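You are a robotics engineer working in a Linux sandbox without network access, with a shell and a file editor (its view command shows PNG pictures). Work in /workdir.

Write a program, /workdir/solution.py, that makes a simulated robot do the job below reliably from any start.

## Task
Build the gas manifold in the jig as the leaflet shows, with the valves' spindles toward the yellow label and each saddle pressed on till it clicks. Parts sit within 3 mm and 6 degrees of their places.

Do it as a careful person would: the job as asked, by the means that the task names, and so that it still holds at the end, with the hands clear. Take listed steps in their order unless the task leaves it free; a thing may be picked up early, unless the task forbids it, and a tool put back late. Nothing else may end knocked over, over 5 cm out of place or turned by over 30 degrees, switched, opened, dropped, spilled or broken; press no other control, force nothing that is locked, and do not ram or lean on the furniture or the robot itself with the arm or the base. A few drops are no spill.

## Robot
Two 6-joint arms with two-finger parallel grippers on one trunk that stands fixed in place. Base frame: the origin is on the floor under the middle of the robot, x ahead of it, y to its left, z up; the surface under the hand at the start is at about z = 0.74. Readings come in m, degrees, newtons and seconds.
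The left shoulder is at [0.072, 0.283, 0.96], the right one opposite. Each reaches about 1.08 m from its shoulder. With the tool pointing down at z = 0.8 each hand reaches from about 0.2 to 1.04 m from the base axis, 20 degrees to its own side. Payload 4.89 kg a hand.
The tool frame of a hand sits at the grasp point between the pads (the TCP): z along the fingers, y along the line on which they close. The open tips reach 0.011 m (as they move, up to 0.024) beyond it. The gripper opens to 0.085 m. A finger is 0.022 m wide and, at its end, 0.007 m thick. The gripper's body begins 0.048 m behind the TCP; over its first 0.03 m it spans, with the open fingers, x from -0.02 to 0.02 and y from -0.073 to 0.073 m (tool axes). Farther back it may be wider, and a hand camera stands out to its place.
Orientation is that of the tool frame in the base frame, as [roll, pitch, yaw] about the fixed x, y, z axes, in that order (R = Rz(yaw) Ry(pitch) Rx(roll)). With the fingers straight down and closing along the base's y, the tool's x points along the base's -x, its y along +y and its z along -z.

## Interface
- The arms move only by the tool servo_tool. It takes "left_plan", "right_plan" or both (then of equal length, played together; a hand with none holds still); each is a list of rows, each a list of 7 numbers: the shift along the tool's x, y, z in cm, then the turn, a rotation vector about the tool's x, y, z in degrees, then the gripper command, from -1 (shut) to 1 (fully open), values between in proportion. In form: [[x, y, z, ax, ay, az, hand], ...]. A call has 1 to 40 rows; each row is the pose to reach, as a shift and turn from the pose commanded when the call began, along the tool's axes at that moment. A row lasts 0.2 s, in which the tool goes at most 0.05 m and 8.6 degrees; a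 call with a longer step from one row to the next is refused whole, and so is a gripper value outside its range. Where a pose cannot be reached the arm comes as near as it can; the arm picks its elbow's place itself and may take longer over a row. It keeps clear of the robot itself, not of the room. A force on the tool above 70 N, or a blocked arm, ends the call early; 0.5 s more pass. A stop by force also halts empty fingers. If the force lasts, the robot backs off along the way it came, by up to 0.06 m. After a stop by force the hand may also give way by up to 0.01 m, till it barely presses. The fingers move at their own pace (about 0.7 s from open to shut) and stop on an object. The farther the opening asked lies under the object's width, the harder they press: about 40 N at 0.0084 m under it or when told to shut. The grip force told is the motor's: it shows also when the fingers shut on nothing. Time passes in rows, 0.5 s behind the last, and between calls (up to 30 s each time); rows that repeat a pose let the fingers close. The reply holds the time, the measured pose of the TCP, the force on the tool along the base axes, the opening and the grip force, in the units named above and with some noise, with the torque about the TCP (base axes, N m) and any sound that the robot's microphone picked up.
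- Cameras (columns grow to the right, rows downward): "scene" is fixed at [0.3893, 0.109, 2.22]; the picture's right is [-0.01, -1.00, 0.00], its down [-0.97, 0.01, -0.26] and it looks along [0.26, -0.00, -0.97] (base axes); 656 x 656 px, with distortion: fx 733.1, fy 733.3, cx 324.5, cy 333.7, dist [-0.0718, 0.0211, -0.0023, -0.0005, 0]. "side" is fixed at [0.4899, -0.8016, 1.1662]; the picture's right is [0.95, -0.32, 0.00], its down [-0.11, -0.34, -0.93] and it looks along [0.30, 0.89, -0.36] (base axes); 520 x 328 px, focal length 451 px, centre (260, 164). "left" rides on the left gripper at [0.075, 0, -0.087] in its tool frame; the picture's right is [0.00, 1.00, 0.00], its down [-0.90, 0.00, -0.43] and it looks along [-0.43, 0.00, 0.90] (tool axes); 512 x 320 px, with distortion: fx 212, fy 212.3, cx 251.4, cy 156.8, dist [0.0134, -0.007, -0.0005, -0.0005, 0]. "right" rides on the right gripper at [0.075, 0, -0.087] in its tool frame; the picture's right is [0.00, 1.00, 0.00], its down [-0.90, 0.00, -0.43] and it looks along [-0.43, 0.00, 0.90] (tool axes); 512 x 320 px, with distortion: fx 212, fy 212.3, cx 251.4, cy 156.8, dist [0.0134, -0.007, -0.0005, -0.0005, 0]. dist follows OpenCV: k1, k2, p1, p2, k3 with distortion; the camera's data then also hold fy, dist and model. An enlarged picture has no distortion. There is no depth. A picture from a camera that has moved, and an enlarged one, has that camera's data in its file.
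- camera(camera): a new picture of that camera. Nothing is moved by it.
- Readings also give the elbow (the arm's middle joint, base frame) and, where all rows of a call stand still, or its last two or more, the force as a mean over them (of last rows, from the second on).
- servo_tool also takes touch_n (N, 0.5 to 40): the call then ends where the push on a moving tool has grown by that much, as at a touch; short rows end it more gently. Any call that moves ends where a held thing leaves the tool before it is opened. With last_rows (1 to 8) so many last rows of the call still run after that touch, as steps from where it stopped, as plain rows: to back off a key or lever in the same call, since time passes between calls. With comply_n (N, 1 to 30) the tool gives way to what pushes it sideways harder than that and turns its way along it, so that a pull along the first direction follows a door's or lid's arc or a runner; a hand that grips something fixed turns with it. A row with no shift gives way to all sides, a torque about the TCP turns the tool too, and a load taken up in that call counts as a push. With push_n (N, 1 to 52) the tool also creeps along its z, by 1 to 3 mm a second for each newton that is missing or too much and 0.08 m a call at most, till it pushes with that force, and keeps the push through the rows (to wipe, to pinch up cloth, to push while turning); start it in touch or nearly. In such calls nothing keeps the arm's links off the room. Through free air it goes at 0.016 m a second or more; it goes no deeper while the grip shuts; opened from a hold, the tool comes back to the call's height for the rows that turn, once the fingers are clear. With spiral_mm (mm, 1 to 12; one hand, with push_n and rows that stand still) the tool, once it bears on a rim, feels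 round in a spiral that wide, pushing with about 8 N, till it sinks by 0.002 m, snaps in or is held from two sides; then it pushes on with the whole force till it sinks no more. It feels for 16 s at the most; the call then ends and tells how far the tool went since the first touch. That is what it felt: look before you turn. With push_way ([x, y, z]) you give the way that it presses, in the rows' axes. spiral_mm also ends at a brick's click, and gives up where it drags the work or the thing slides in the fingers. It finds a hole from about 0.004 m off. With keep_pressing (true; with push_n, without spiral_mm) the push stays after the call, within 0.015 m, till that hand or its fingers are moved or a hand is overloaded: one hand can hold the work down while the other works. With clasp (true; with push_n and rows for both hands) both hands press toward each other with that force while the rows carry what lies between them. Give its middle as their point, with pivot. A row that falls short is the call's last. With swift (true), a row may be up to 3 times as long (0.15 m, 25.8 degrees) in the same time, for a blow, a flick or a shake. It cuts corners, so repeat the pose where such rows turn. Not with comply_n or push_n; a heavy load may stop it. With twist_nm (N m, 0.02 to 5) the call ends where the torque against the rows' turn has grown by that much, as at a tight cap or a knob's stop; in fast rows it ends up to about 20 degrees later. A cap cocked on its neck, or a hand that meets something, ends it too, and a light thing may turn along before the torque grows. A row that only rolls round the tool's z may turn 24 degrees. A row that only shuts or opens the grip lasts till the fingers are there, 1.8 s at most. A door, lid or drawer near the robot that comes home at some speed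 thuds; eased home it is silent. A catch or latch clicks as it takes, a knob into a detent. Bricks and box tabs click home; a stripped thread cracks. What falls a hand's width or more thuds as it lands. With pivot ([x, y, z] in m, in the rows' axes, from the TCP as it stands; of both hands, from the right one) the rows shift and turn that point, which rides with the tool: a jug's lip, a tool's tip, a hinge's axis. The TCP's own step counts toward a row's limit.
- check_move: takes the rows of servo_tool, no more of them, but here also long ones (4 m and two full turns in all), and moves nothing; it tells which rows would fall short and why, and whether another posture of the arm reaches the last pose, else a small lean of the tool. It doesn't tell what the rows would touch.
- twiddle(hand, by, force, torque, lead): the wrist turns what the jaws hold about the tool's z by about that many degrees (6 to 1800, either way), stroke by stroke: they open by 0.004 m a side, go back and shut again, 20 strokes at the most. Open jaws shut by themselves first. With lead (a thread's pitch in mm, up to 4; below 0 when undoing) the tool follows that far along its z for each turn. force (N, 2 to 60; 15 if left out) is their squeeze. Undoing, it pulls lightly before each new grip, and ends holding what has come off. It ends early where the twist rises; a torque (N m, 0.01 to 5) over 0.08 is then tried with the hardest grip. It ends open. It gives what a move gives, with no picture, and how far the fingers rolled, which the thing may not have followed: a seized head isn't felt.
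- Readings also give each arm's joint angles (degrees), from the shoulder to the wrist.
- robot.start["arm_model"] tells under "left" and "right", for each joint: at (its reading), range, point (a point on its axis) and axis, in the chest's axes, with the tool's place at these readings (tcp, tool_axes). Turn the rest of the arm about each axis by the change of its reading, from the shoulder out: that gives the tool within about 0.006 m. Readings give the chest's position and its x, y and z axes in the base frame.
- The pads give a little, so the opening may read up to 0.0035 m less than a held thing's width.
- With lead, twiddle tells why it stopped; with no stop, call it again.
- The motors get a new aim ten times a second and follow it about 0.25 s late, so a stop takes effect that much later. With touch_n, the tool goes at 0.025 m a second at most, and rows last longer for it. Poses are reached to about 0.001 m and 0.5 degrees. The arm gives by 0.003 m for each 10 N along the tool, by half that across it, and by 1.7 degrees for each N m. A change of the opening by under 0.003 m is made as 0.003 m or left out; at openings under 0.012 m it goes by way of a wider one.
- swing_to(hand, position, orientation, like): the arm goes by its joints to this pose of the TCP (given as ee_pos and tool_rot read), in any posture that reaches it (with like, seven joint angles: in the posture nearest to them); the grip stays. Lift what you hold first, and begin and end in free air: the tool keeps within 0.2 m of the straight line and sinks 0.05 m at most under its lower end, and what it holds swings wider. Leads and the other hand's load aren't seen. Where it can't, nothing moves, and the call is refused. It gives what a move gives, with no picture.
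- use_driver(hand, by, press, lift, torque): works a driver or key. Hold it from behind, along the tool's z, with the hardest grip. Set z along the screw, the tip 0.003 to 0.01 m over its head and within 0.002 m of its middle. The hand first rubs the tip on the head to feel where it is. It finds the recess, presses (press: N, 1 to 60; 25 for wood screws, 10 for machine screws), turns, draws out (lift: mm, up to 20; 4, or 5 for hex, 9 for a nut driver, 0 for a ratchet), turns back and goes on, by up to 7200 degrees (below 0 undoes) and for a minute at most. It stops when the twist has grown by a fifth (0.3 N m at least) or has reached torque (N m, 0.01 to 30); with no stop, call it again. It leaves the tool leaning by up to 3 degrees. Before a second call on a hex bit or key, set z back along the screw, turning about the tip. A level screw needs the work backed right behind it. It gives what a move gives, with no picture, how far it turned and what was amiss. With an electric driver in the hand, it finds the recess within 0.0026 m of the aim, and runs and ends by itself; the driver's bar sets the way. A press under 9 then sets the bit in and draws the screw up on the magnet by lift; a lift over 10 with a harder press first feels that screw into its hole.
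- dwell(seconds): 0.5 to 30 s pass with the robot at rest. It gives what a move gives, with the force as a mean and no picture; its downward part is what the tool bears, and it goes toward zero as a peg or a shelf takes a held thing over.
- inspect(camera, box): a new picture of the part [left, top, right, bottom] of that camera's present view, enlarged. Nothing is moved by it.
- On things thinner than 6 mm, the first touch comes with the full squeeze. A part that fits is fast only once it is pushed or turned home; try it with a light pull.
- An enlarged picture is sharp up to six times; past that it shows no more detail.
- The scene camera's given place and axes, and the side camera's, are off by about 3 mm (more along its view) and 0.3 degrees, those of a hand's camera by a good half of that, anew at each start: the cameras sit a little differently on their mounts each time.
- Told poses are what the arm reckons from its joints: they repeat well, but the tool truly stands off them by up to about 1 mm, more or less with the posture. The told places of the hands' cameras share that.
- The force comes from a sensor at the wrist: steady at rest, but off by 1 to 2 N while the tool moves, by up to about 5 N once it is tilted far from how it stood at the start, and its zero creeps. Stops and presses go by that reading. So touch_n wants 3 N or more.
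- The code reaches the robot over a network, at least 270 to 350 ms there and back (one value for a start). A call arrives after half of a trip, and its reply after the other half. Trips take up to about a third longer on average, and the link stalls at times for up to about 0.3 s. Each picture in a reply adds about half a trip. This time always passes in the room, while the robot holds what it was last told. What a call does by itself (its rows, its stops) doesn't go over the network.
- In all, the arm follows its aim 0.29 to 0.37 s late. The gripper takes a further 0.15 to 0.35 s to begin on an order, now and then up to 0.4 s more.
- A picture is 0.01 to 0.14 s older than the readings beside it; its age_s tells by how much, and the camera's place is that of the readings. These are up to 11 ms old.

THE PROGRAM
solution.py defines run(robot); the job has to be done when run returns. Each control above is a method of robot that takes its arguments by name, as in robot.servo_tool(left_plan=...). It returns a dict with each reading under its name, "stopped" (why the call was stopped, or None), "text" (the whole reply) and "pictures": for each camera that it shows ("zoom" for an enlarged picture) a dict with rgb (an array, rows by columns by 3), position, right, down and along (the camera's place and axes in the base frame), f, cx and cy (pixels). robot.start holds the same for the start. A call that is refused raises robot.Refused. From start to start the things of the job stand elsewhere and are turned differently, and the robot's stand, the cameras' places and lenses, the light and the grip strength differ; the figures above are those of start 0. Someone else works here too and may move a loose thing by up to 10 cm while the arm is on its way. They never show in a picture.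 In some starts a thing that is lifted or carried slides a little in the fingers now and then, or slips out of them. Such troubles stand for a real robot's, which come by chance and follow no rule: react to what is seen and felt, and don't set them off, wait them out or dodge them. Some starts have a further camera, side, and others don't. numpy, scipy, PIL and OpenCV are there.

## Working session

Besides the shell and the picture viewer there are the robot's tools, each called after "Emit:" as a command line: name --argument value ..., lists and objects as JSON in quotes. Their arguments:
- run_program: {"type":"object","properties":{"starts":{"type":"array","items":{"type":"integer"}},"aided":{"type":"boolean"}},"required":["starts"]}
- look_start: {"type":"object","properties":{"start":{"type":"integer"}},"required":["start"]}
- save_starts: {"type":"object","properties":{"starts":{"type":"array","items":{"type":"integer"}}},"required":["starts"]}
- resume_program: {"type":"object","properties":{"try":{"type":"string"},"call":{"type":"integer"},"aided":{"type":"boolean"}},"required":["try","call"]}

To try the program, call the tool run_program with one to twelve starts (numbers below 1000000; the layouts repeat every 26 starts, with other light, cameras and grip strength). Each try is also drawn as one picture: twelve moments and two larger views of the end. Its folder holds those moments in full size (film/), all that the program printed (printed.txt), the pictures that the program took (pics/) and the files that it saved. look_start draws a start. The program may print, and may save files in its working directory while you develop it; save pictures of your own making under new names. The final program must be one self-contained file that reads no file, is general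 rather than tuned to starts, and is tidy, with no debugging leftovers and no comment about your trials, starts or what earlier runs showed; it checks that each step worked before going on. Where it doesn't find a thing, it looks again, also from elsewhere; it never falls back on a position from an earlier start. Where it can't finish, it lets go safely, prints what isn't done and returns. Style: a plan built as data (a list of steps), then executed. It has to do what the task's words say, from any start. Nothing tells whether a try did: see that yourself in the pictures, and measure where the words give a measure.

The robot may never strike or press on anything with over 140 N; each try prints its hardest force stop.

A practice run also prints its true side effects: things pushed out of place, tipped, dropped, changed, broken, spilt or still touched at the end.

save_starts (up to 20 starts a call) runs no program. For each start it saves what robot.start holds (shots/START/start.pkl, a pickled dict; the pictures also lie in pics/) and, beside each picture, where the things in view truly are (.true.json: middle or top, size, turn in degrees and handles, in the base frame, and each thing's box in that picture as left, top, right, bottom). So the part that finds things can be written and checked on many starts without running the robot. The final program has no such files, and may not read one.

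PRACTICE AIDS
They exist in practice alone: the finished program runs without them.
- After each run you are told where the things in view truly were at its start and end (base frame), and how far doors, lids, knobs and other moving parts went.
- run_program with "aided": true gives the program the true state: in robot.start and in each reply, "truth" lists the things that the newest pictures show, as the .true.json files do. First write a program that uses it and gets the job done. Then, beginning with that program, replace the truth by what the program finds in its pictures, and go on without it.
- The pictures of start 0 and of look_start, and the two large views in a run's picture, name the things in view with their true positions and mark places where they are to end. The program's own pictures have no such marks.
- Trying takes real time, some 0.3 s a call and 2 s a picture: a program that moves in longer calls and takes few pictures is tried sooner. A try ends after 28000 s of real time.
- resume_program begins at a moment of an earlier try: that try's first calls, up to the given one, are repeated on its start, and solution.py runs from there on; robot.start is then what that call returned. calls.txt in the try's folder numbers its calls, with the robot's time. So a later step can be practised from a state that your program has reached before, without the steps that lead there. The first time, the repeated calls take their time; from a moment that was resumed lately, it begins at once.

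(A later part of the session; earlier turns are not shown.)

```bash
cd /workdir; cat dev/src/10* dev/src/20* dev/src/30*
```

```text
"""Builds the gas manifold: four valves, four seals, the pipe and four saddles.

Things are found by matching their shapes to pictures, moved by legs that a small
planner picks (with a stop on the bench where one grip won't do), and looked at again
before they count as done. Lengths are in mm and angles in degrees; a pose is a 4 x 4
matrix in the base frame.
"""
from collections import namedtuple
from functools import lru_cache

import cv2
import numpy as np
from scipy.ndimage import gaussian_filter1d, map_coordinates
from scipy.spatial import ConvexHull
from scipy.spatial.transform import Rotation

BENCH_Z = 740.0
BENCH_AREA = np.array([[540.0, -640.0], [1260.0, 760.0]])
UP = np.array([0.0, 0.0, 1.0])


class Trouble(Exception):
    """A step didn't go as planned; the bench has to be looked at again."""


# ---------------------------------------------------------------- geometry

inv = np.linalg.inv


def unit(v):
    v = np.asarray(v, float)
    return v / (np.linalg.norm(v, axis=-1, keepdims=True) + 1e-12)


def frame(axes=np.eye(3), origin=(0, 0, 0)):
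    pose = np.eye(4)
    pose[:3, :3], pose[:3, 3] = axes, origin
    return pose


def shift(x=0.0, y=0.0, z=0.0):
    return frame(origin=(x, y, z))


def turn(x=0.0, y=0.0, z=0.0):
    return frame(Rotation.from_rotvec([x, y, z], degrees=True).as_matrix())


def turned_about(pose, point, rotation):
    """The pose, turned by a rotation vector about a point in the base frame."""
    return shift(*point) @ turn(*rotation) @ shift(*-point) @ pose


def rotation_of(pose):
    return Rotation.from_matrix(pose[:3, :3]).as_rotvec(degrees=True)


def apply(pose, points):
    """Points carried by one pose, or by each of a stack of poses."""
    moved = points @ np.swapaxes(pose[..., :3, :3], -1, -2)
    return moved + (pose[:3, 3] if pose.ndim == 2 else pose[:, None, :3, 3])


def apart(a, b, point=np.zeros(3)):
    """Distance (at a point that both carry) and angle between two poses."""
    return (np.linalg.norm(apply(a, point) - apply(b, point)),
            np.linalg.norm(rotation_of(inv(a) @ b)))


def ramp(value, zero, one):
    return np.clip((value - zero) / (one - zero), 0, 1)


def disc(radius):
    return cv2.getStructuringElement(cv2.MORPH_ELLIPSE, (2 * int(radius) + 1,) * 2)


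# ---------------------------------------------------------------- shapes

GREEN, GOLD, RED, BLUE, DARK, PALE = range(6)
NO_COLOUR = -1
Solid = namedtuple("Solid", "quads normals edges edge_normals colours")


def loft(colour, loops, ring=False):
    """A solid whose skin runs through loops of points; a ring joins its last to its first."""
    loops = np.asarray(loops, float)
    if ring:
        loops = np.concatenate([loops, loops[:1]])
    else:
        caps = loops[[0, -1]].mean(1, keepdims=True).repeat(loops.shape[1], 1)
        loops = np.concatenate([caps[:1], loops, caps[1:]])
    for loops in (loops, loops[:, ::-1]):
        beside = np.roll(loops, -1, 1)
        quads = np.stack([loops[:-1], beside[:-1], beside[1:], loops[1:]], 2)
        normals = np.cross(quads[:, :, 2] - quads[:, :, 0], quads[:, :, 3] - quads[:, :, 1])
        if (normals * quads[:, :, 0]).sum() > 0:
            break
    normals = unit(normals)
    edges = np.concatenate([quads[:, :, [0, 1]], quads[:, :, [0, 3]]])
    pairs = np.concatenate([np.stack([normals, np.roll(normals, 1, k)], 2) for k in (0, 1)])
    return Solid(quads.reshape(-1, 4, 3), normals.reshape(-1, 3), edges.reshape(-1, 2, 3),
                 pairs.reshape(-1, 2, 3), np.full(normals.size // 3, colour))


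def section(axis, at, outline):
    """A flat outline, set across an axis (0, 1 or 2) at a place along it."""
    return np.insert(np.asarray(outline, float), axis, at, axis=1)


def rect(a, b, centre=(0, 0)):
    return np.array([(-a, -b), (a, -b), (a, b), (-a, b)]) + centre


def circle(radius, centre=(0, 0), sides=20):
    angles = np.arange(sides) * 2 * np.pi / sides
    return radius * np.stack([np.cos(angles), np.sin(angles)], 1) + centre


def prism(colour, axis, span, outline):
    return loft(colour, [section(axis, at, outline) for at in span])


def lathe(colour, axis, profile, centre=(0, 0), sides=20, ring=False):
    return loft(colour, [section(axis, at, circle(r, centre, sides)) for at, r in profile], ring)


def channel(colour, x, half_width, walls):
    """A U along x. Each wall is an (outer, inner) pair of (y, z) points, from a tip inward."""
    half = np.array(walls, float)
    return loft(colour, [[(x - half_width, *outer), (x + half_width, *outer),
                          (x + half_width, *inner), (x - half_width, *inner)]
                         for outer, inner in np.concatenate([half, half[::-1] * [-1, 1]])])


class Shape:
    """A rigid thing made of coloured solids."""

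    def __init__(self, *solids):
        self.quads, self.normals, self.edges, self.edge_normals, self.colours = (
            np.concatenate(field) for field in zip(*solids))
        self.creased = (self.edge_normals[:, 0] * self.edge_normals[:, 1]).sum(1) < 0.85
        self.lengths = np.linalg.norm(self.edges[:, 1] - self.edges[:, 0], axis=1)
        self.corners = np.unique(self.quads.reshape(-1, 3), axis=0)
        self.middle = (self.corners.min(0) + self.corners.max(0)) / 2
        self.radius = np.linalg.norm(self.corners - self.middle, axis=1).max()

    @lru_cache(None)
    def skin(self, step):
        """Points all over the surface, about a step apart."""
        points = []
        for a, b, c, d in self.quads:
            sides = np.linalg.norm([[b - a, c - d], [d - a, c - b]], axis=2).max(1)
            u, v = (np.linspace(0, 1, int(side / step) + 2)[:, None] for side in sides)
            near, far = a + u * (b - a), d + u * (c - d)
            points.append((near + v[:, None] * (far - near)).reshape(-1, 3))
        points = np.concatenate(points)
        points = points[np.argsort(-np.linalg.norm(points - self.middle, axis=1))]
        return points[np.unique(np.round(points / step * 1.2), axis=0, return_index=True)[1]]

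    def cast(self, eye, rays):
        """For rays from the eye: the multiple of each that hits the shape, and the colour hit."""
        depth = ((self.quads[:, 0] - eye) * self.normals).sum(1)
        front = depth < 0
        quads = self.quads[front] - eye
        inside = True
        for k in range(4):
            inside = inside & (rays @ np.cross(quads[:, k - 1], quads[:, k]).T <= 0)
        reach = np.where(inside, depth[front] / np.minimum(rays @ self.normals[front].T, -1e-9), np.inf)
        nearest = reach.min(1)
        return nearest, np.where(nearest < np.inf, self.colours[front][reach.argmin(1)], NO_COLOUR)

    def outline(self, eye, step):
        """Points, a step apart, and directions on the edges that may show from the eye."""
        front = np.einsum("ekj,ej->ek", self.edge_normals, eye - self.edges[:, 0]) > 0
        shown = np.flatnonzero((front[:, 0] != front[:, 1]) | (front[:, 0] & self.creased))
        ends = np.cumsum(self.lengths[shown])
        marks = np.arange(step / 2, ends[-1], step)
        index = np.searchsorted(ends, marks)
        edges = self.edges[shown[index]]
        ways = unit(edges[:, 1] - edges[:, 0])
        return edges[:, 1] - ways * (ends[index] - marks)[:, None], ways


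NESTS = (-112.5, -37.5, 37.5, 112.5)
POST_TOP = 44
PEGS = (-63, -21, 21, 63)
BOTH = (-1, 1)


def bevelled(a, b, bevel):
    return [(-a, bevel - b), (bevel - a, -b), (a - bevel, -b), (a, bevel - b),
            (a, b - bevel), (a - bevel, b), (bevel - a, b), (-a, b - bevel)]


def bent_tube(colour, radius, line):
    """A tube along a line of (x, z) points."""
    line = np.array([(x, 0, z) for x, z in line], float)
    across = np.cross(unit(np.gradient(line, axis=0)), [0, 1, 0])
    return loft(colour, [[point + a * side + [0, b, 0] for a, b in circle(radius)]
                         for point, side in zip(line, across)])


# The jig's x runs toward the pipe's inlet and its y away from the label. Each part is
# described as it sits in the jig, with z = 0 under it.
LABEL = prism(GOLD, 2, (8.2, 8.4), rect(55, 5, (0, -33)))
JIG = Shape(
    prism(DARK, 2, (0, 8.2), rect(204.6, 40.5)),
    LABEL,
    prism(PALE, 1, (-12, 12), [(-180.8, 8.2), (-190.9, 8.2), (-190.9, 67.8), (-184.8, 67.8), (-180.8, 62.8)]),
    *(channel(PALE, 160 * side, 9, [((28, 59.1), (24.6, 59.1)), ((28, 53.2), (20.65, 53.2)),
                                    ((28, 8.2), (20.65, POST_TOP))]) for side in BOTH),
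    *(loft(BLUE, [section(2, z, rect(19.7 - inset, 21.65 - inset, (x, 0)))
                  for z, inset in ((8.2, 0), (24, 0), (24, 3.55), (19.85, 6.1), (16, 6.1))])
      for x in NESTS))
BOARD = Shape(
    loft(PALE, [section(2, z, rect(84 - inset, 28 - inset)) for z, inset in ((0, 0), (6, 0), (8, 2))]),
    *(lathe(PALE, 2, [(8, 6), (20, 6)], (x, 0)) for x in PEGS))
LEAFLET = Shape(prism(PALE, 0, (-211, 211), [(0, 0), (153, 266), (155, 265), (2, 0)]),
                prism(PALE, 2, (0, 2), rect(211, 95, (0, 97))))
VALVE = Shape(
    loft(PALE, [section(2, z, bevelled(13 - inset, 14.7 - inset, 1.01 - inset))
                for z, inset in ((0, 1), (1, 0), (19, 0), (20, 1))]),
    prism(PALE, 0, (-11, 11), [(-10, 20), (10, 20), (10, 24.45), (8.3, 26), (-8.3, 26), (-10, 24.45)]),
    *(prism(PALE, 1, (9.5 * b, 13.5 * b), np.array([(8.6, 20), (12.5, 20), (12.5, 26), (10.95, 26), (8.6, 22.3)]) * [a, 1])
      for a in BOTH for b in BOTH),
    lathe(GOLD, 2, [(26, 4.03), (33.5, 4.03), (36, 2.9)]),
    lathe(DARK, 2, [(35.9, 2), (36.05, 2)]),
    lathe(PALE, 1, [(-14.7, 5.3), (-20.7, 5.3)], (0, 14)),
    lathe(GOLD, 1, [(-20.7, 3.2), (-45.7, 3.2)], (0, 14)),
    lathe(GOLD, 1, [(14.7, 4.83), (23.6, 4.83)], (0, 14), sides=6))
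SEAL = Shape(lathe(RED, 2, [(0, 4.4), (0, 7.78), (5, 7.78), (5, 4.4)], sides=24, ring=True))
PIPE = Shape(
    lathe(DARK, 0, [(-179.7, 8.95), (-171, 8.95)], (0, 11.1)),
    bent_tube(DARK, 8.12, [(-171, 11.1), (160, 11.1), (168, 11.3), (176, 14), (187, 23), (199, 39), (210, 46),
                           (220, 46), (231, 42.5), (242, 37), (252, 35)]),
    lathe(PALE, 0, [(252, 10), (269.6, 10)], (0, 35)),
    *(lathe(PALE, 0, [(x + 10.3 * side, 8.2), (x + 11.6 * side, 8.2)], (0, 11.1)) for x in NESTS for side in BOTH),
    *(prism(PALE, 2, (0, 2.2), rect(6.6, 19.55, (160 * side, 0))) for side in BOTH))
SADDLE = Shape(
    channel(GOLD, 0, 8, [((13.03, 0), (11.9, 0)), ((12.98, 2.5), (10.5, 2.5)), ((12.63, 21.9), (10.58, 21.9)),
                         ((12.03, 26), (9.3, 23.33)), ((6, 30.7), (4.65, 28.55))]),
    *(prism(DARK, 1, (12.7 * side, 13.05 * side), rect(4, 2.25, (0, 5.65))) for side in BOTH))


def tip_depth(opening):
    """How far the finger tips reach beyond the tool's origin."""
    return np.sqrt(57.5 ** 2 - (opening / 2 - 5.7) ** 2) - 33


def finger_solids(opening, sections):
    """Both fingers' share of (z, half width, inner y, outer y) sections, y counted from the pads."""
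    return [loft(DARK, [section(2, z, rect(half, (outer - inner) / 2, (0, side * (opening + inner + outer) / 2)))
                        for z, half, inner, outer in sections]) for side in BOTH]


def pads(opening):
    """The rubber pads, and the strip of their backing that the hand's camera sees."""
    tip = tip_depth(opening)
    corner = circle(4, (7, tip - 4), 16)[:5]
    rubber = [(11, tip - 37.5), *corner, *corner[::-1] * [-1, 1], (-11, tip - 37.5)]
    backing = [*rubber[:5], (7.4, tip - 37.5)]
    return Shape(*(prism(DARK, 1, side * (opening / 2 + np.array(span)), outline)
                   for side in BOTH for span, outline in (((0, 1.4), rubber), ((1.4, 6.7), backing))))


@lru_cache(None)
def fingers(opening):
    tip = tip_depth(opening)
    return Shape(*finger_solids(opening, [(tip, 11, 0, 7), (tip - 37.5, 11, 0, 7)]),
                 *finger_solids(opening, [(tip - 5, 8, 7, 12), (tip - 27, 8, 7, 14), (tip - 34, 15, 3, 18),
                                          (tip - 46, 19, 1, 28)]))


@lru_cache(None)
def hand_body(opening):
    half = opening / 2
    return Shape(
        *finger_solids(opening, [(tip_depth(opening) - 46, 20, 1, 28), (-52, 20, 3 - 0.6 * half, 46.5 - 0.37 * half)]),
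        loft(DARK, [section(2, z, rect(20, y)) for z, y in ((-52, 46.5 + 0.63 * half), (-78, 61 + 0.28 * half))]),
        lathe(DARK, 2, [(-72, 30), (-90, 39), (-200, 42)], sides=12),
        prism(DARK, 2, (-115, -82), rect(28, 15, (67, 0))),
        prism(DARK, 2, (-115, -72), rect(13, 15, (-44, 0))))


# ---------------------------------------------------------------- vision

EDGE_WAYS = 8
Placed = namedtuple("Placed", "shape pose")
Match = namedtuple("Match", "score pose")
Fit = namedtuple("Fit", "evidence share pose")
Trace = namedtuple("Trace", "points pixels normals")


def colour_maps(rgb):
    """How much each pixel belongs to each of the colours."""
    r, g, b = np.moveaxis(rgb, 2, 0)
    total = r + g + b + 30
    warm, yellow = (r - g) / total, (g - b) / total
    blue = ramp(yellow, -0.05, -0.12)
    red = ramp(warm, 0.10, 0.20)
    green = ramp(warm, -0.05, -0.11) * (1 - blue)
    rest = (1 - blue) * (1 - red) * (1 - green)
    gold = rest * ramp(yellow, 0.03, 0.09)
    dark = rest * ramp(total, 330, 230)
    return np.stack([green, gold, red, blue, dark, (rest - dark) * ramp(yellow, 0.26, 0.12)])


def edge_maps(rgb):
    """How much of an edge lies near each pixel, for each direction of its normal."""
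    smooth = cv2.GaussianBlur(rgb, (0, 0), 0.7)
    dx, dy = (cv2.Sobel(smooth, cv2.CV_32F, *order) / 8 for order in ((1, 0), (0, 1)))
    xx, yy, xy = (dx * dx).sum(2), (dy * dy).sum(2), (dx * dy).sum(2)
    weight = (xx + yy) / (xx + yy + 60) / (xx + yy + 1e-3) ** 3
    maps = []
    for angle in np.arange(EDGE_WAYS) * np.pi / EDGE_WAYS:
        c, s = float(np.cos(angle)), float(np.sin(angle))
        edge = weight * (c * c * xx + 2 * c * s * xy + s * s * yy) ** 3
        maps.append(cv2.GaussianBlur(edge, (0, 0), 0.7) - 0.5 * cv2.GaussianBlur(edge, (0, 0), 5))
    return np.stack(maps) / 0.7


class Picture:
    """An undistorted picture with its camera's pose, and the parts of the hand that are in it."""

    def __init__(self, rgb, pose, focal, centre):
        self.rgb, self.pose, self.focal = np.asarray(rgb, np.float32), pose, focal
        self.centre, self.eye = np.asarray(centre, float), pose[:3, 3]
        self.size = np.array(self.rgb.shape[1::-1])
        self.reductions, self.layers, self.hand = {}, None, []

    @classmethod
    def from_reply(cls, data, pose=None):
        if pose is None:
            axes = Rotation.from_matrix(np.array([data["right"], data["down"], data["along"]]).T)
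            pose = frame(axes.as_matrix(), np.array(data["position"]) * 1000)
        return cls(data["rgb"], pose, data["f"], (data["cx"], data["cy"]))

    def project(self, points):
        local = (points - self.eye) @ self.pose[:3, :3]
        return local[..., :2] / np.maximum(local[..., 2:], 1) * self.focal + self.centre

    def rays(self, pixels):
        flat = (pixels - self.centre) / self.focal
        return np.insert(flat, 2, 1, axis=-1) @ self.pose[:3, :3].T

    def on_plane(self, pixels, point, normal=UP):
        rays = self.rays(pixels)
        return self.eye + rays * ((point - self.eye) @ normal / (rays @ normal))[..., None]

    def grain(self, point):
        """The size of a pixel at a point."""
        return max((point - self.eye) @ self.pose[:3, 2], 1) / self.focal

    def holds(self, pixels, margin=3):
        return ((pixels >= margin) & (pixels < self.size - margin)).all(-1)

    def reduced(self, point, grain):
        """This picture, shrunk till a pixel covers about that grain at the point."""
        level = max(0, round(3 * np.log2(grain / self.grain(point))))
        if level not in self.reductions:
            scale = 2 ** (-level / 3)
            rgb = cv2.resize(self.rgb, None, fx=scale, fy=scale, interpolation=cv2.INTER_AREA)
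            small = Picture(rgb, self.pose, self.focal * scale, (self.centre + 0.5) * scale - 0.5)
            small.layers = np.concatenate([colour_maps(rgb), edge_maps(rgb)])
            self.reductions[level] = small
        return self.reductions[level]

    def cast(self, things, rays):
        """Reach and colour of the first of the things that each ray meets."""
        reach, colour = np.full(len(rays), np.inf), np.full(len(rays), NO_COLOUR)
        for thing in things:
            hit, tint = thing.shape.cast(apply(inv(thing.pose), self.eye), rays @ thing.pose[:3, :3])
            reach, colour = np.minimum(reach, hit), np.where(hit < reach, tint, colour)
        return reach, colour

    def trace(self, thing, others, spacing):
        """The points of a thing's edges that show in this picture, some pixels apart."""
        step = spacing * self.grain(apply(thing.pose, thing.shape.middle))
        points, ways = thing.shape.outline(apply(inv(thing.pose), self.eye), step)
        points, ways = apply(thing.pose, points), ways @ thing.pose[:3, :3].T
        pixels = self.project(points)
        keep = np.flatnonzero(self.holds(pixels))
        rays = points[keep] - self.eye
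        keep = keep[self.cast([thing, *others], rays)[0] > 1 - 0.4 / np.linalg.norm(rays, axis=1)]
        along = unit(self.project(points[keep] + 0.1 * ways[keep]) - pixels[keep])
        return Trace(points[keep], pixels[keep], along[:, ::-1] * [1, -1])

    def silhouette(self, things, margin=0, colour=None):
        """Where the things, or their parts of one colour, are in the picture."""
        mask = np.zeros(self.size[::-1], np.uint8)
        for shape, pose in ((thing.shape, thing.pose) for thing in things):
            quads = shape.quads if colour is None else shape.quads[shape.colours == colour]
            for quad in self.project(apply(pose, quads)):
                cv2.fillConvexPoly(mask, np.round(quad).astype(np.int32), 1)
        return cv2.dilate(mask, disc(margin)) > 0

    def template(self, thing, others):
        """Layers, pixels and weights whose weighted sum tells how well the thing shows:
        half of it from edges, half from the change of colour across them."""
        _, pixels, normals = self.trace(thing, others, 2.5)
        if len(pixels) < 12:
            return []
        ways = np.round(np.arctan2(normals[:, 1], normals[:, 0]) / np.pi * EDGE_WAYS).astype(int)
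        sides = np.stack([pixels + 1.2 * normals, pixels - 1.2 * normals])
        colours = self.cast([thing, *others], self.rays(sides.reshape(-1, 2)))[1].reshape(2, -1)
        terms = [(6 + ways % EDGE_WAYS, pixels, np.full(len(ways), 0.5 / len(ways)))]
        borders = {colour: (colours == colour) & (colours[::-1] != colour) for colour in set(thing.shape.colours)}
        total = sum(np.sqrt(border.sum()) for border in borders.values())
        for colour, border in borders.items():
            count = border.sum()
            if count:
                weight = np.full(count, 0.5 / np.sqrt(count) / total)
                terms += [(np.full(count, colour), sides[border], weight),
                          (np.full(count, colour), sides[::-1][border], -weight)]
        layers, places, weights = (np.concatenate(field) for field in zip(*terms))
        return list(zip(layers.tolist(), np.round(places).astype(int).tolist(), weights.tolist()))


def search(picture, shape, poses, radius, grain, others=(), normal=UP):
    """Slides the shape, from each of the poses, over a plane to where it shows best.
    Returns the matches, the best first."""
    middle = apply(poses[0], shape.middle)
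    view = picture.reduced(middle, grain)
    reach = int(np.ceil(radius / view.grain(middle)))
    width, height = view.size
    matches = []
    for pose in poses:
        scores = np.zeros((2 * reach + 1,) * 2, np.float32)
        for layer, (u, v), weight in view.template(Placed(shape, pose), others):
            left, top = max(u - reach, 0), max(v - reach, 0)
            right, bottom = min(u + reach + 1, width), min(v + reach + 1, height)
            scores[top - v + reach:bottom - v + reach, left - u + reach:right - u + reach] += (
                weight * view.layers[layer, top:bottom, left:right])
        row, column = np.unravel_index(scores.argmax(), scores.shape)
        middle = apply(pose, shape.middle)
        found = view.on_plane(view.project(middle) + [column - reach, row - reach], middle, normal)
        matches.append(Match(float(scores[row, column]), shift(*found - middle) @ pose))
    return sorted(matches, key=score_of, reverse=True)


def edges_near(rgb, pixels, normals, reach):
    """Offsets along the normals, and strengths, of the edges near the pixels."""
    steps = np.arange(-reach - 3, reach + 4)
    line = pixels[:, None] + normals[:, None] * steps[:, None]
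    beside = normals[:, None, ::-1] * [1.5, -1.5]
    profile = sum(cv2.remap(rgb, (line + k * beside).astype(np.float32), None, cv2.INTER_LINEAR,
                            borderMode=cv2.BORDER_REPLICATE) for k in (-1, 0, 1)) / 3
    slope = np.linalg.norm(gaussian_filter1d(profile, 1.0, axis=1, order=1), axis=2)[:, 2:-2]
    before, here, after = slope[:, :-2], slope[:, 1:-1], slope[:, 2:]
    peak = (here > before) & (here >= after) & (here > 2.5)
    fraction = 0.5 * (before - after) / np.where(peak, before - 2 * here + after, 1)
    return steps[3:-3] + fraction * peak, peak * here / (here + 10)


def refine(pictures, shape, pose, slack, grain, others=(), axes=np.eye(3), about=None, swell=0.35):
    """Fits the shape's edges to those of the pictures. The slack tells how far the pose may
    be off: three shifts and three turns, along the axes, about a point of the shape.
    A seventh unknown lets the thing look a little larger or smaller than it is."""
    about = shape.middle if about is None else about
    stiffness = np.diag(10 / np.array([*slack, swell]) ** 2)
    moved = np.zeros(7)
    for blur in (1.5, 1.0, 0.6, 0.3, 0.2):
        pivot, middle = apply(pose, about), apply(pose, shape.middle)
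        jacobians, observations = [], []
        for picture in pictures:
            points, pixels, normals = picture.trace(Placed(shape, pose), [*others, *picture.hand], 3)
            if len(points) < 12:
                continue
            motions = [*axes.T, *(np.cross(np.radians(axis), points - pivot) for axis in axes.T),
                       (points - middle) / shape.radius]
            jacobians.append(np.stack([((picture.project(points + 0.01 * motion) - pixels) * normals).sum(1) * 100
                                       for motion in motions], 1))
            spread = max(0.9, blur * grain / picture.grain(pivot))
            observations.append((*edges_near(picture.rgb, pixels, normals, int(3 * spread) + 2), spread))
        step = np.zeros(7)
        for _ in range(10):
            hessian, gradient = stiffness.copy(), -stiffness @ moved
            for jacobian, (offsets, strengths, spread) in zip(jacobians, observations):
                votes = strengths * np.exp(-0.5 * ((offsets - (jacobian @ step)[:, None]) / spread) ** 2)
                support = votes.sum(1) + 0.15
                hessian += jacobian.T @ (jacobian * (1 - 0.15 / support)[:, None])
                gradient += jacobian.T @ ((votes * offsets).sum(1) / support)
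            step = np.linalg.solve(hessian, gradient)
        moved[:6] += step[:6]
        pose = shift(*axes @ step[:3]) @ turned_about(pose, pivot, axes @ step[3:6])
    return pose


def judge(pictures, shape, pose, others=()):
    """How far the pictures bear out a pose. The share is that of its outline which has an edge
    within about a pixel; the evidence weighs the length that has against the length that hasn't."""
    evidence, votes = 0, [np.zeros(6)]
    for picture in pictures:
        points, pixels, normals = picture.trace(Placed(shape, pose), [*others, *picture.hand], 3)
        if len(points):
            offsets, strengths = edges_near(picture.rgb, pixels, normals, 4)
            votes.append((strengths * np.exp(-0.5 * (offsets / 0.9) ** 2)).max(1))
            evidence += np.log((votes[-1] + 0.05) / 0.15).sum() * 3 * picture.grain(points[0])
    return Fit(evidence, (np.concatenate(votes) > 0.1).mean(), pose)


def score_of(match):
    return match.score


def best(fits):
    return max(fits, key=lambda fit: fit.evidence)


def locate(picture, kind, poses, radius, slack, others=(), axes=np.eye(3), normal=UP, about=None, tries=2):
    """Searches from the poses, fits the best finds and returns the best fit."""
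    shape, grain, hiding = kind.shape, kind.grain, [*others, *picture.hand]
    fitted = []
    for _, pose in search(picture, shape, poses, radius, grain, hiding, normal)[:tries]:
        pose = search(picture, shape, [pose], min(radius, 4 * grain), grain, hiding, normal)[0].pose
        fitted += [refine([picture], shape, pose, slack, blur, others, axes, about) for blur in (grain, grain / 2)]
    return best(judge([picture], shape, pose, others) for pose in fitted)


def stray_point(pictures, kind, point, others):
    """The place near a point where pictures from several sides show a kind's colours,
    though the known things don't have them there; None if there is none."""
    grid = point + np.stack(np.meshgrid(*[np.arange(-60, 61, 4)] * 2, np.arange(-40, 50, 4)), -1).reshape(-1, 3)
    grid = grid[grid[:, 2] > BENCH_Z]
    alike = [RED] if RED in kind.colours else [GOLD, PALE]
    densities = []
    for picture in pictures:
        view = picture.reduced(point, 1.2)
        rays = view.rays(np.indices(view.size).reshape(2, -1).T)
        known = np.isin(view.cast([*others, *picture.hand], rays)[1], alike).reshape(view.size).T
        odd = view.layers[kind.colours].max(0) * (cv2.dilate(np.uint8(known), disc(1)) == 0)
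        density = cv2.GaussianBlur(odd, (0, 0), 5 / view.grain(point), borderType=cv2.BORDER_CONSTANT)
        densities.append(map_coordinates(density, view.project(grid).T[::-1], order=1))
    agreed = np.sum(densities, 0) - np.max(densities, 0)
    LOG(" stray", agreed.max().round(2), grid[agreed.argmax()].round())
    return np.average(grid, 0, ramp(agreed / agreed.max(), 0.8, 1) * (
        np.linalg.norm(grid - grid[agreed.argmax()], axis=1) < 20)) if agreed.max() > 0.15 else None


def recognise(pictures, kind, point, others):
    """Finds a thing that may lie in any way at a point, from pictures from several sides."""
    shape, grain, fits = kind.shape, kind.grain, [Fit(0, 0, None)]
    poses = [shift(*point) @ turn(z=yaw) @ tumble
             for tumble in kind.tumbles() for yaw in np.arange(0, 360, kind.yaw_step)]
    taken = [apply(other.pose, shape.middle) for other in others if other.shape is shape]
    for picture in pictures:
        if best(fits).share > 0.75:
            break
        for _, pose in search(picture, shape, poses, 0.4 * shape.radius + 6, grain, normal=picture.pose[:3, 2])[:20]:
            ray = unit(apply(pose, shape.middle) - picture.eye)
            pose = max((shift(*depth * ray) @ pose for depth in range(-24, 25, 3)), key=lambda pose: sum(
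                search(other, shape, [pose], 2, 1.5 * grain)[0].score for other in pictures if other is not picture))
            for blur in (2 * grain, grain):
                pose = refine(pictures, shape, pose, (5, 5, 5, 15, 15, 15), blur, others, swell=0.05)
            if all(np.linalg.norm(apply(pose, shape.middle) - middle) > 4 for middle in taken):
                fits.append(judge(pictures, shape, pose, others))
    return best(fits)
```

```bash
cd /workdir; cat dev/src/40* dev/src/50* dev/src/60*
```

```text
# ---------------------------------------------------------------- kinds of things

Hold = namedtuple("Hold", "axis centre width size cover cost")
Grips = namedtuple("Grips", "poses widths costs families")


def rest_poses(shape, balance, twins):
    """The ways a shape can lie on the bench, steadiest first, each with the angle at which it tips."""
    rests = []
    for plane in np.unique(ConvexHull(shape.corners).equations.round(4), axis=0):
        lying = frame(Rotation.align_vectors([UP], [-plane[:3]])[0].as_matrix())
        lying = shift(*-apply(lying, shape.middle)[:2], -plane[3]) @ lying
        corners, centre = apply(lying, shape.corners), apply(lying, balance)
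        foot = cv2.convexHull(corners[corners[:, 2] < 0.5, :2].astype(np.float32))
        margin = cv2.pointPolygonTest(foot, centre[:2].tolist(), True)
        rests.append((np.degrees(np.arctan2(margin, centre[2])), lying))
    kept = []
    for tipping, lying in sorted(rests, key=lambda rest: -rest[0]):
        if tipping > 10 and all((lying @ twin)[2, :3] @ other[2, :3] < 0.985 for twin in twins for _, other in kept):
            kept.append((tipping, lying))
    return kept


def grip_families(shape, hold):
    """For each way from which the hand can come to a hold: the tool poses, in the part's frame,
    whose pads meet its two faces and nothing else, and their costs."""
    skin = shape.skin(0.8) - hold.centre
    axis = unit(hold.axis)
    across = skin @ axis
    flat = skin - np.outer(across, axis)
    distance = np.linalg.norm(flat, axis=1)
    faces = [flat[(distance < hold.size) & (abs(across * side - hold.width / 2) < 0.35)] for side in BOTH]
    jutting = flat[(abs(across) > hold.width / 2 + 0.8) & (distance < 70)][::2]
    first = unit(np.cross(axis, UP if abs(axis[2]) < 0.9 else [1, 0, 0]))
    for angle in np.radians(np.arange(0, 360, 15)):
        z = np.cos(angle) * first + np.sin(angle) * np.cross(axis, first)
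        x = np.cross(axis, z)
        deepest = min(14, 78 + (flat @ z)[abs(flat @ x) < 95].min())
        family = []
        for aside in (-8, -4, 0, 4, 8):
            full = 0
            for depth in np.arange(-4.5, deepest):
                if ((abs(jutting @ x - aside) < 12) & (jutting @ z < depth + 1)).any() or full > 3:
                    break
                cover = min(((abs(face @ x - aside) < 10) & (face @ z < depth - 1)).mean() for face in faces)
                full += cover > 0.99
                if cover >= hold.cover:
                    family.append((hold.centre + aside * x + (depth - tip_depth(hold.width)) * z,
                                   hold.cost + 2 * (1 - cover) + abs(aside) / 16 - 0.08 * full))
        for side in BOTH if family else ():
            yield [(frame(np.stack([side * x, side * axis, z], 1), origin), cost) for origin, cost in family]


class Kind:
    """What is known of one kind of thing.

    colours: its telltale ones. grain: the size of detail by which it is recognised.
    plain: how well it matches in plain view.
    yaw_step: how finely its turn is searched. usual: how it lies at the start.
    twins: turns that leave it the same. holds: pairs of faces to grip it by.
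    squeeze: how far under its width the fingers are sent. lean: the best angle between its
    axis and the fingers, if there is one. wobble: how far it is expected to turn between them.
    """

    def __init__(self, name, shape, colours, grain, plain, yaw_step, usual=np.eye(4), twins=(np.eye(4),),
                 balance=None, holds=(), squeeze=10, lean=None, wobble=5):
        self.name, self.shape, self.colours = name, shape, colours
        self.grain, self.plain, self.yaw_step = grain, plain, yaw_step
        self.twins, self.holds, self.squeeze, self.lean, self.wobble = twins, holds, squeeze, lean, wobble
        corners = apply(usual, shape.corners)
        self.usual = shift(*-apply(usual, shape.middle)[:2], -corners[:, 2].min()) @ usual
        self.rests = rest_poses(shape, np.array(balance, float), twins) if holds else []

    def tumbles(self):
        """Its resting poses and poses with every other side up, all about its middle."""
        heights = np.linspace(-0.99, 0.99, 100)
        ups = [np.sqrt(1 - z * z) * np.array(level(137.5 * n)) + z * UP for n, z in enumerate(heights)]
        kept = []
        for up in [rest[2, :3] for _, rest in self.rests] + ups:
            if all((np.array(self.twins)[:, :3, :3] @ up @ other).max() < 0.98 for other in kept) or self.yaw_step == 360:
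                kept.append(up)
        return [frame(Rotation.align_vectors([UP], [up])[0].as_matrix()) @ shift(*-self.shape.middle) for up in kept]

    @lru_cache(None)
    def grips(self):
        found, known = [], np.zeros((0, 3, 3))
        for hold in self.holds:
            for family in grip_families(self.shape, hold):
                axes = family[0][0][:3, :3]
                if len(self.twins) == 1 or not (abs(known - axes).max((1, 2)) < 0.01).any():
                    known = np.concatenate([known, np.array(self.twins)[:, :3, :3] @ axes])
                    toll = 0 if self.lean is None else abs(np.degrees(np.arccos(abs(axes[2, 2]))) - self.lean) / 12
                    found += [(pose, hold.width, cost + toll, len(known)) for pose, cost in family]
        return Grips(*(np.array(field) for field in zip(*found)))


def level(angle):
    return np.cos(np.radians(angle)), np.sin(np.radians(angle)), 0


JIG_KIND = Kind("jig", JIG, [BLUE], 2.0, 0.72, 3)
BOARD_KIND = Kind("seal board", BOARD, [PALE], 2.0, 0.85, 5)
LEAFLET_KIND = Kind("leaflet", LEAFLET, [PALE], 6.0, 0.8, 4)
VALVE_KIND = Kind(
    "valve", VALVE, [GOLD, PALE], 1.0, 0.5, 7.5, balance=(0, -1.5, 12),
    holds=[Hold((1, 0, 0), (0, 0, 13), 26, 14, 0.25, 0),
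           Hold((0, 1, 0), (0, -11.05, 14), 69.3, 6, 0.7, 4),
           *(Hold(level(angle), (0, 0, 30), 8.06, 3.6, 0.55, 6) for angle in range(0, 180, 18))])
SEAL_KIND = Kind(
    "seal", SEAL, [RED], 0.7, 0.8, 360, balance=(0, 0, 2.5),
    twins=[side @ turn(z=angle) for side in (np.eye(4), shift(z=5) @ turn(x=180)) for angle in range(0, 360, 15)],
    holds=[Hold((0, 1, 0), (0, 0, 2.5), 15.6, 4, 0.55, 0)], squeeze=1.7, lean=30, wobble=1)
PIPE_KIND = Kind(
    "pipe", PIPE, [DARK], 2.0, 0.7, 2, balance=(55, 0, 14),
    holds=[Hold((0, np.cos(roll), np.sin(roll)), (x, 0, 11.1), 16.24, 10, 0.6, abs(x - 60) / 15 + 4 * abs(roll))
           for x in (0, 60, 75) for roll in np.radians([0, -36, 36, -54, 54])])
SADDLE_KIND = Kind(
    "saddle", SADDLE, [GOLD], 0.9, 0.7, 10, usual=turn(y=90), twins=[np.eye(4), turn(z=180)], balance=(0, 0, 17.5),
    holds=[Hold((0, 1, 0), (0, 0, 16), 25.6, 14, 0.13, 0),
           Hold((1, 0, 0), (0, 0, 19), 16, 14, 0.4, 4),
           Hold((0, 0.615, 0.789), (0, -2, 14.17), 35.9, 10, 0.3, 5)])


class Thing:
    def __init__(self, kind, pose):
        self.kind, self.shape, self.pose = kind, kind.shape, pose
        self.built = False
        self.seen_close = False

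    @property
    def middle(self):
        return apply(self.pose, self.shape.middle)


# ---------------------------------------------------------------- the bench

TOP_GRAIN = 0.8
BEYOND_REACH = 80
FOUND, SURE = 0.45, 0.62
LYING = (10, 10, 0.02, 0.02, 0.02, 10)
GRID = (BENCH_AREA[1] - BENCH_AREA[0]).astype(int)


def top_view(tiles, masks=None):
    """Pictures from one place, joined into one that looks straight down; and where it has content."""
    eye = tiles[0].eye
    size = (GRID[::-1] / TOP_GRAIN).astype(int)
    view = Picture(np.zeros((*size[::-1], 3)), frame([[0, -1, 0], [-1, 0, 0], [0, 0, -1]], eye),
                   (eye[2] - BENCH_Z) / TOP_GRAIN, (BENCH_AREA[1] - eye[:2])[::-1] / TOP_GRAIN)
    weights = np.zeros(size[::-1], np.float32)
    for tile, mask in zip(tiles, masks or [False] * len(tiles)):
        quad = np.float32([(0.4, 0.4), (0.6, 0.4), (0.6, 0.6), (0.4, 0.6)] * tile.size)
        warp = cv2.getPerspectiveTransform(quad, np.float32(view.project(eye + tile.rays(quad) * 500)))
        content = np.pad(np.ones(tile.size[::-1], np.uint8) & ~np.asarray(mask), 1)
        weight = cv2.warpPerspective(cv2.distanceTransform(content, cv2.DIST_L2, 3)[1:-1, 1:-1] ** 2, warp, size)
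        view.rgb += weight[..., None] * cv2.warpPerspective(tile.rgb, warp, size, borderMode=cv2.BORDER_REPLICATE)
        weights += weight
    view.rgb /= np.maximum(weights, 1e-3)[..., None]
    return view, weights > 9


def peaks_of(mask, scale, least):
    """The pixels where a mask is densest, densest first, no two within about twice the scale."""
    shrink = max(1, int(scale / TOP_GRAIN / 4))
    small = cv2.resize(np.float32(mask), None, fx=1 / shrink, fy=1 / shrink, interpolation=cv2.INTER_AREA)
    sigma = scale / TOP_GRAIN / shrink
    density = cv2.GaussianBlur(small, (0, 0), sigma)
    while density.max() * 2 * np.pi * scale ** 2 > least:
        peak = cv2.minMaxLoc(density)[3]
        yield (np.array(peak) + 0.5) * shrink - 0.5
        cv2.circle(density, peak, int(2.5 * sigma), 0, -1)


def to_grid(mask):
    """A top view's mask as a map over the bench, indexed by x and y in mm."""
    return cv2.resize(np.uint8(mask[::-1, ::-1]), tuple(GRID[::-1]), interpolation=cv2.INTER_NEAREST) > 0


def cells(points):
    index = np.clip((points[..., :2] - BENCH_AREA[0] + 0.5).astype(np.int32), 0, GRID - 1)
    return index[..., 0], index[..., 1]


Spot = namedtuple("Spot", "score point kinds")


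class Bench:
    """What lies on the bench, as far as it has been seen. Spots are patches that couldn't be
    told from afar; doubts are places where what seemed to lie there did not."""

    def __init__(self):
        self.things, self.spots, self.doubts = [], [], []
        self.top = np.zeros(GRID, bool)
        self.bare = np.zeros(GRID, bool)
        self.clutter = np.zeros(GRID, bool)

    def all(self, *kinds):
        return [thing for thing in self.things if thing.kind in kinds]

    def loose(self, kind):
        return [thing for thing in self.all(kind) if not thing.built]

    @property
    def jig(self):
        return next(iter(self.all(JIG_KIND)), None)

    def near(self, point, distance, but=None):
        return [thing for thing in self.things if thing is not but
                and np.linalg.norm(thing.middle - point) < distance + thing.shape.radius]

    def on_jig(self, point):
        return self.jig and (abs(apply(inv(self.jig.pose), point)[:2]) < JIG.corners.max(0)[:2] + 8).all()

    def at_seat(self, step, thing):
        """Whether a thing lies on or close by the step's seat."""
        return np.linalg.norm(thing.middle - apply(self.jig.pose @ step.seat, thing.shape.middle)) < 10

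    def add_examined(self, thing):
        """Adds a thing that was taken for clutter from afar."""
        thing.seen_close = True
        self.things.append(thing)
        _, labels, stats, centres = cv2.connectedComponentsWithStats(np.uint8(self.clutter))
        distances = np.linalg.norm(centres[:, ::-1] + BENCH_AREA[0] - thing.middle[:2], axis=1)
        self.clutter &= ~((stats[:, cv2.CC_STAT_AREA] < 4000) & (distances < 70))[labels]

    def correct(self, thing, pose, about):
        """Notes a pose seen from close by. What is built follows the jig, and what was only
        surveyed shares the survey's error."""
        offset = apply(pose, about) - apply(thing.pose, about)
        for other in self.things:
            if thing.kind is JIG_KIND and other.built:
                other.pose = pose @ inv(thing.pose) @ other.pose
            elif not (thing.seen_close or other.seen_close or other is thing) and np.linalg.norm(offset) < 12:
                other.pose = shift(*offset[:2]) @ other.pose
        thing.pose, thing.seen_close = pose, True

    def forget_loose(self):
        self.things = [thing for thing in self.things if thing.built or thing.kind in (JIG_KIND, LEAFLET_KIND)]
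        self.spots = []
        self.bare[:] = self.clutter[:] = False

    def survey(self, view, content):
        """Adds the things that a top view shows, and notes where the bench is bare or cluttered."""
        if self.jig:
            fit = locate(view, JIG_KIND, [self.jig.pose], 20, LYING, self.near(self.jig.middle, 0, self.jig))
            if fit.share > 0.7 and fit.evidence > 200:
                aligned = shift(*(self.jig.pose - fit.pose)[:2, 3]) @ view.pose
                view = Picture(view.rgb, aligned, view.focal, view.centre)
        colours = colour_maps(cv2.GaussianBlur(view.rgb, (0, 0), 0.7)) > 0.5
        green = cv2.morphologyEx(np.uint8(colours[GREEN] & content), cv2.MORPH_OPEN, disc(2))
        top = self.bench_top(green) & content
        odd = top & ~colours[GREEN]
        self.find_large(view, LEAFLET_KIND, odd & colours[PALE], 90, 10000, 50, range(-122, -57, 4))
        sought = odd & ~view.silhouette(self.all(LEAFLET_KIND), 7)
        bulky = cv2.morphologyEx(np.uint8(sought), cv2.MORPH_OPEN, disc(28 / TOP_GRAIN))
        sought[:int(BEYOND_REACH / TOP_GRAIN)] = False
        for kind, *sizes in ((JIG_KIND, 100, 1500, 45), (BOARD_KIND, 40, 2500, 25), (PIPE_KIND, 120, 1500, 110)):
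            mask = sought & colours[kind.colours].any(0) & ~view.silhouette(self.things, 4)
            self.find_large(view, kind, mask, *sizes)
        if self.jig and not self.all(PIPE_KIND):
            self.find_pipe_on_jig(view)
        bulky &= ~view.silhouette(self.things, 20)
        self.find_small(view, sought & (colours[RED] | (cv2.dilate(bulky, disc(10)) == 0)), colours)
        unknown = np.uint8(odd & ~view.silhouette(self.things, 6))
        self.top |= to_grid(top)
        self.bare |= to_grid(green > 0)
        self.clutter |= to_grid(cv2.morphologyEx(unknown, cv2.MORPH_OPEN, disc(2)) > 0)
        self.clutter &= ~self.bare

    @staticmethod
    def bench_top(green):
        """The convex region round the large green patches."""
        _, labels, stats, _ = cv2.connectedComponentsWithStats(green)
        large = np.flatnonzero(stats[1:, cv2.CC_STAT_AREA] > 0.05 * green.sum()) + 1
        top = np.zeros_like(green)
        if len(large):
            cv2.fillConvexPoly(top, cv2.convexHull(cv2.findNonZero(np.uint8(np.isin(labels, large)))), 1)
        return cv2.erode(top, disc(4)) > 0

    def floor_at(self, view, pixel, things):
        """The height of what a pixel shows: of one of the things, or else of the bench."""
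        ray = view.rays(pixel[None])
        reach = view.cast(things, ray)[0][0]
        return BENCH_Z if np.isinf(reach) else view.eye[2] + reach * ray[0, 2]

    def match_at(self, view, kind, pixel, radius, rests, yaws=None, floor=BENCH_Z):
        """The best match of a kind that lies in one of these ways near a pixel."""
        poses = []
        for rest in rests:
            place = view.on_plane(pixel, (floor + apply(rest, kind.shape.middle)[2]) * UP)
            poses += [shift(*place[:2], floor) @ turn(z=yaw) @ rest for yaw in yaws or np.arange(0, 360, kind.yaw_step)]
        _, share, pose = locate(view, kind, poses, radius, LYING, tries=3)
        return Match(share * search(view, kind.shape, [pose], 0, kind.grain)[0].score / kind.plain, pose)

    def find_large(self, view, kind, mask, scale, least, radius, yaws=None):
        if self.all(kind):
            return
        found = Match(FOUND, None)
        for rests in filter(None, ([kind.usual], [rest for _, rest in kind.rests])):
            for pixel, _ in zip(peaks_of(mask, scale, least), range(4)):
                if found.score < SURE:
                    found = max(found, self.match_at(view, kind, pixel, radius, rests, yaws), key=score_of)
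        LOG(' big', kind.name, round(found.score, 2), found.pose is not None and found.pose[:2, 3].round())
        if found.pose is not None:
            self.things.append(Thing(kind, found.pose))

    def find_pipe_on_jig(self, view):
        seated = self.jig.pose @ shift(z=POST_TOP)
        poses = [seated @ turn(z=yaw) @ shift(z=11) @ turn(x=roll) @ shift(z=-11)
                 for yaw in range(-20, 21, 2) for roll in range(0, 360, 45)]
        fit = locate(view, PIPE_KIND, poses, 60, (10, 10, 2, 20, 2, 5), axes=seated[:3, :3], tries=5)
        LOG(' pipe on jig', round(fit.share, 2), round(fit.evidence), (inv(seated) @ fit.pose)[:3, 3].round(), rotation_of(inv(seated) @ fit.pose).round())
        if fit.share > 0.8 and fit.evidence > 400:
            self.things.append(Thing(PIPE_KIND, fit.pose))

    def find_small(self, view, odd, colours):
        """Explains what is left, patch by patch, as seals, valves or saddles, or notes it as a spot."""
        left = ~view.silhouette(self.things, 4)
        for colour in (GOLD, RED):
            left |= colours[colour] & ~view.silhouette(self.things, 4, colour)
        left &= odd
        for kinds, mask, radius in (([SEAL_KIND], colours[RED], 8), ([VALVE_KIND, SADDLE_KIND], ~colours[RED], 18)):
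            for pixel in peaks_of(left & mask, 9, 25):
                u, v = np.round(pixel).astype(int)
                if (left & mask)[max(v - 16, 0):v + 17, max(u - 16, 0):u + 17].sum() * TOP_GRAIN ** 2 < 25:
                    continue
                floor = self.floor_at(view, pixel, self.things)
                point = view.on_plane(pixel, (floor + 8) * UP)
                (score, pose), kind = self.best_small(view, kinds, pixel, radius, floor)
                LOG(' small', kind.name, round(score, 2), pose[:3, 3].round())
                found = Thing(kind, pose)
                if score < FOUND or self.on_jig(point) or any(np.linalg.norm(point - at) < 40 for at in self.doubts):
                    self.spots.append(Spot(score, point, kinds))
                elif all(np.linalg.norm(found.middle - old.middle) > 14 for old in self.all(kind)):
                    self.things.append(found)
                    left &= ~view.silhouette([found], 4)

    def best_small(self, view, kinds, pixel, radius, floor):
        matches = [(self.match_at(view, kind, pixel, radius, [kind.usual], floor=floor), kind) for kind in kinds]
        if max(match.score for match, _ in matches) < SURE:
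            matches += [(self.match_at(view, kind, pixel, radius, [rest for _, rest in kind.rests], floor=floor), kind)
                        for kind in kinds]
        return max(matches, key=lambda pair: pair[0].score)


# ---------------------------------------------------------------- the arms' reach

SIDES = LEFT, RIGHT = 1, -1
UPPER_ARM, FOREARM, WRIST_ASIDE, WRIST, TOOL = 425.0, 392.0, 134.0, 100.0, 242.0
JOINT_LIMITS = np.array([(-160, 160), (-85, 105), (12, 155), (-55, 260), (25, 155), (-171, 171)])
DOWN = turn(y=180)


def shoulder(side):
    return np.array([60.0, 420.0 * side, 960.0])


def arm_plane(heading):
    """Level unit vectors along and across the plane in which an arm bends."""
    c, s = np.cos(heading), np.sin(heading)
    return np.stack([c, s, 0 * c], -1), np.stack([-s, c, 0 * c], -1)


def posture(side, tools):
    """For a stack of tool poses: the six joint angles (NaN out of reach) and points inside the arm."""
    x, z = tools[:, :3, 0], tools[:, :3, 2]
    wrist = tools[:, :3, 3] - TOOL * z - shoulder(side)
    with np.errstate(invalid="ignore"):
        heading = np.arctan2(wrist[:, 1], wrist[:, 0]) + side * np.arcsin(WRIST_ASIDE / np.hypot(*wrist.T[:2]))
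        along, across = arm_plane(heading)
        link = unit(np.cross(z, across))
        end = wrist - WRIST * link + side * WRIST_ASIDE * across
        bend = np.arccos(((end * end).sum(1) - UPPER_ARM ** 2 - FOREARM ** 2) / (2 * UPPER_ARM * FOREARM))
    lean = (np.arctan2((end * along).sum(1), end[:, 2])
            - np.arctan2(FOREARM * np.sin(bend), UPPER_ARM + FOREARM * np.cos(bend)))
    joints = np.degrees(np.stack([
        heading, lean, bend, lean + bend + np.arctan2(link[:, 2], (link * along).sum(1)),
        np.pi / 2 + side * np.arcsin(np.clip((z * across).sum(1), -1, 1)),
        np.arctan2((np.cross(x, link) * z).sum(1), -(link * x).sum(1))], 1))
    elbow = UPPER_ARM * (np.sin(lean)[:, None] * along + np.cos(lean)[:, None] * UP)
    points = [(elbow + end) / 2, (elbow + 3 * end) / 4, end, end - side * 70 * across, wrist - WRIST * link, wrist]
    return joints, np.nan_to_num(np.stack(points, 1)) + shoulder(side)


def tool_poses(side, joints):
    """The tool poses for a stack of joint angles."""
    heading, lean, bend, pitch, swing, roll = np.radians(joints).T[:, :, None]
    along, across = arm_plane(heading[:, 0])
    pitch, swing = pitch - lean - bend, side * (swing - np.pi / 2)
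    end = sum(length * (np.sin(angle) * along + np.cos(angle) * UP)
              for length, angle in ((UPPER_ARM, lean), (FOREARM, lean + bend)))
    link = np.cos(pitch) * along + np.sin(pitch) * UP
    z = np.cos(swing) * np.cross(across, link) + np.sin(swing) * across
    x = Rotation.from_rotvec(roll * z).apply(-link)
    origin = shoulder(side) + end + WRIST * link - side * WRIST_ASIDE * across + TOOL * z
    poses = np.tile(np.eye(4), (len(joints), 1, 1))
    poses[:, :3] = np.stack([x, np.cross(z, x), z, origin], 2)
    return poses


def joint_room(joints):
    """How far the nearest joint is from its limit; negative out of reach."""
    return np.nan_to_num(np.minimum(joints - JOINT_LIMITS[:, 0], JOINT_LIMITS[:, 1] - joints).min(1), nan=-1)


def in_rows(poses_at):
    """The fewest even samples of a path that a row can each go."""
    count = 1
    while True:
        poses = poses_at(np.linspace(0, 1, count + 1)[:, None])
        steps = inv(poses[:-1]) @ poses[1:]
        excess = max(np.linalg.norm(steps[:, :3, 3], axis=1).max() / 46,
                     np.degrees(Rotation.from_matrix(steps[:, :3, :3]).magnitude()).max() / 8.2)
        if excess <= 1:
            return list(poses[1:])
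        count = max(count + 1, int(count * excess))


def straight(start, end):
    """Rows along a straight line."""
    rotation = rotation_of(end @ inv(start))
    return in_rows(lambda shares: np.array([
        shift(*share * (end - start)[:3, 3]) @ turned_about(start, start[:3, 3], share * rotation)
        for share in shares]))


def swing(side, start, end):
    """Rows along which the joints turn evenly."""
    joints = posture(side, np.array([start, end]))[0]
    return in_rows(lambda shares: tool_poses(side, joints[0] + shares * (joints[1] - joints[0])))
```

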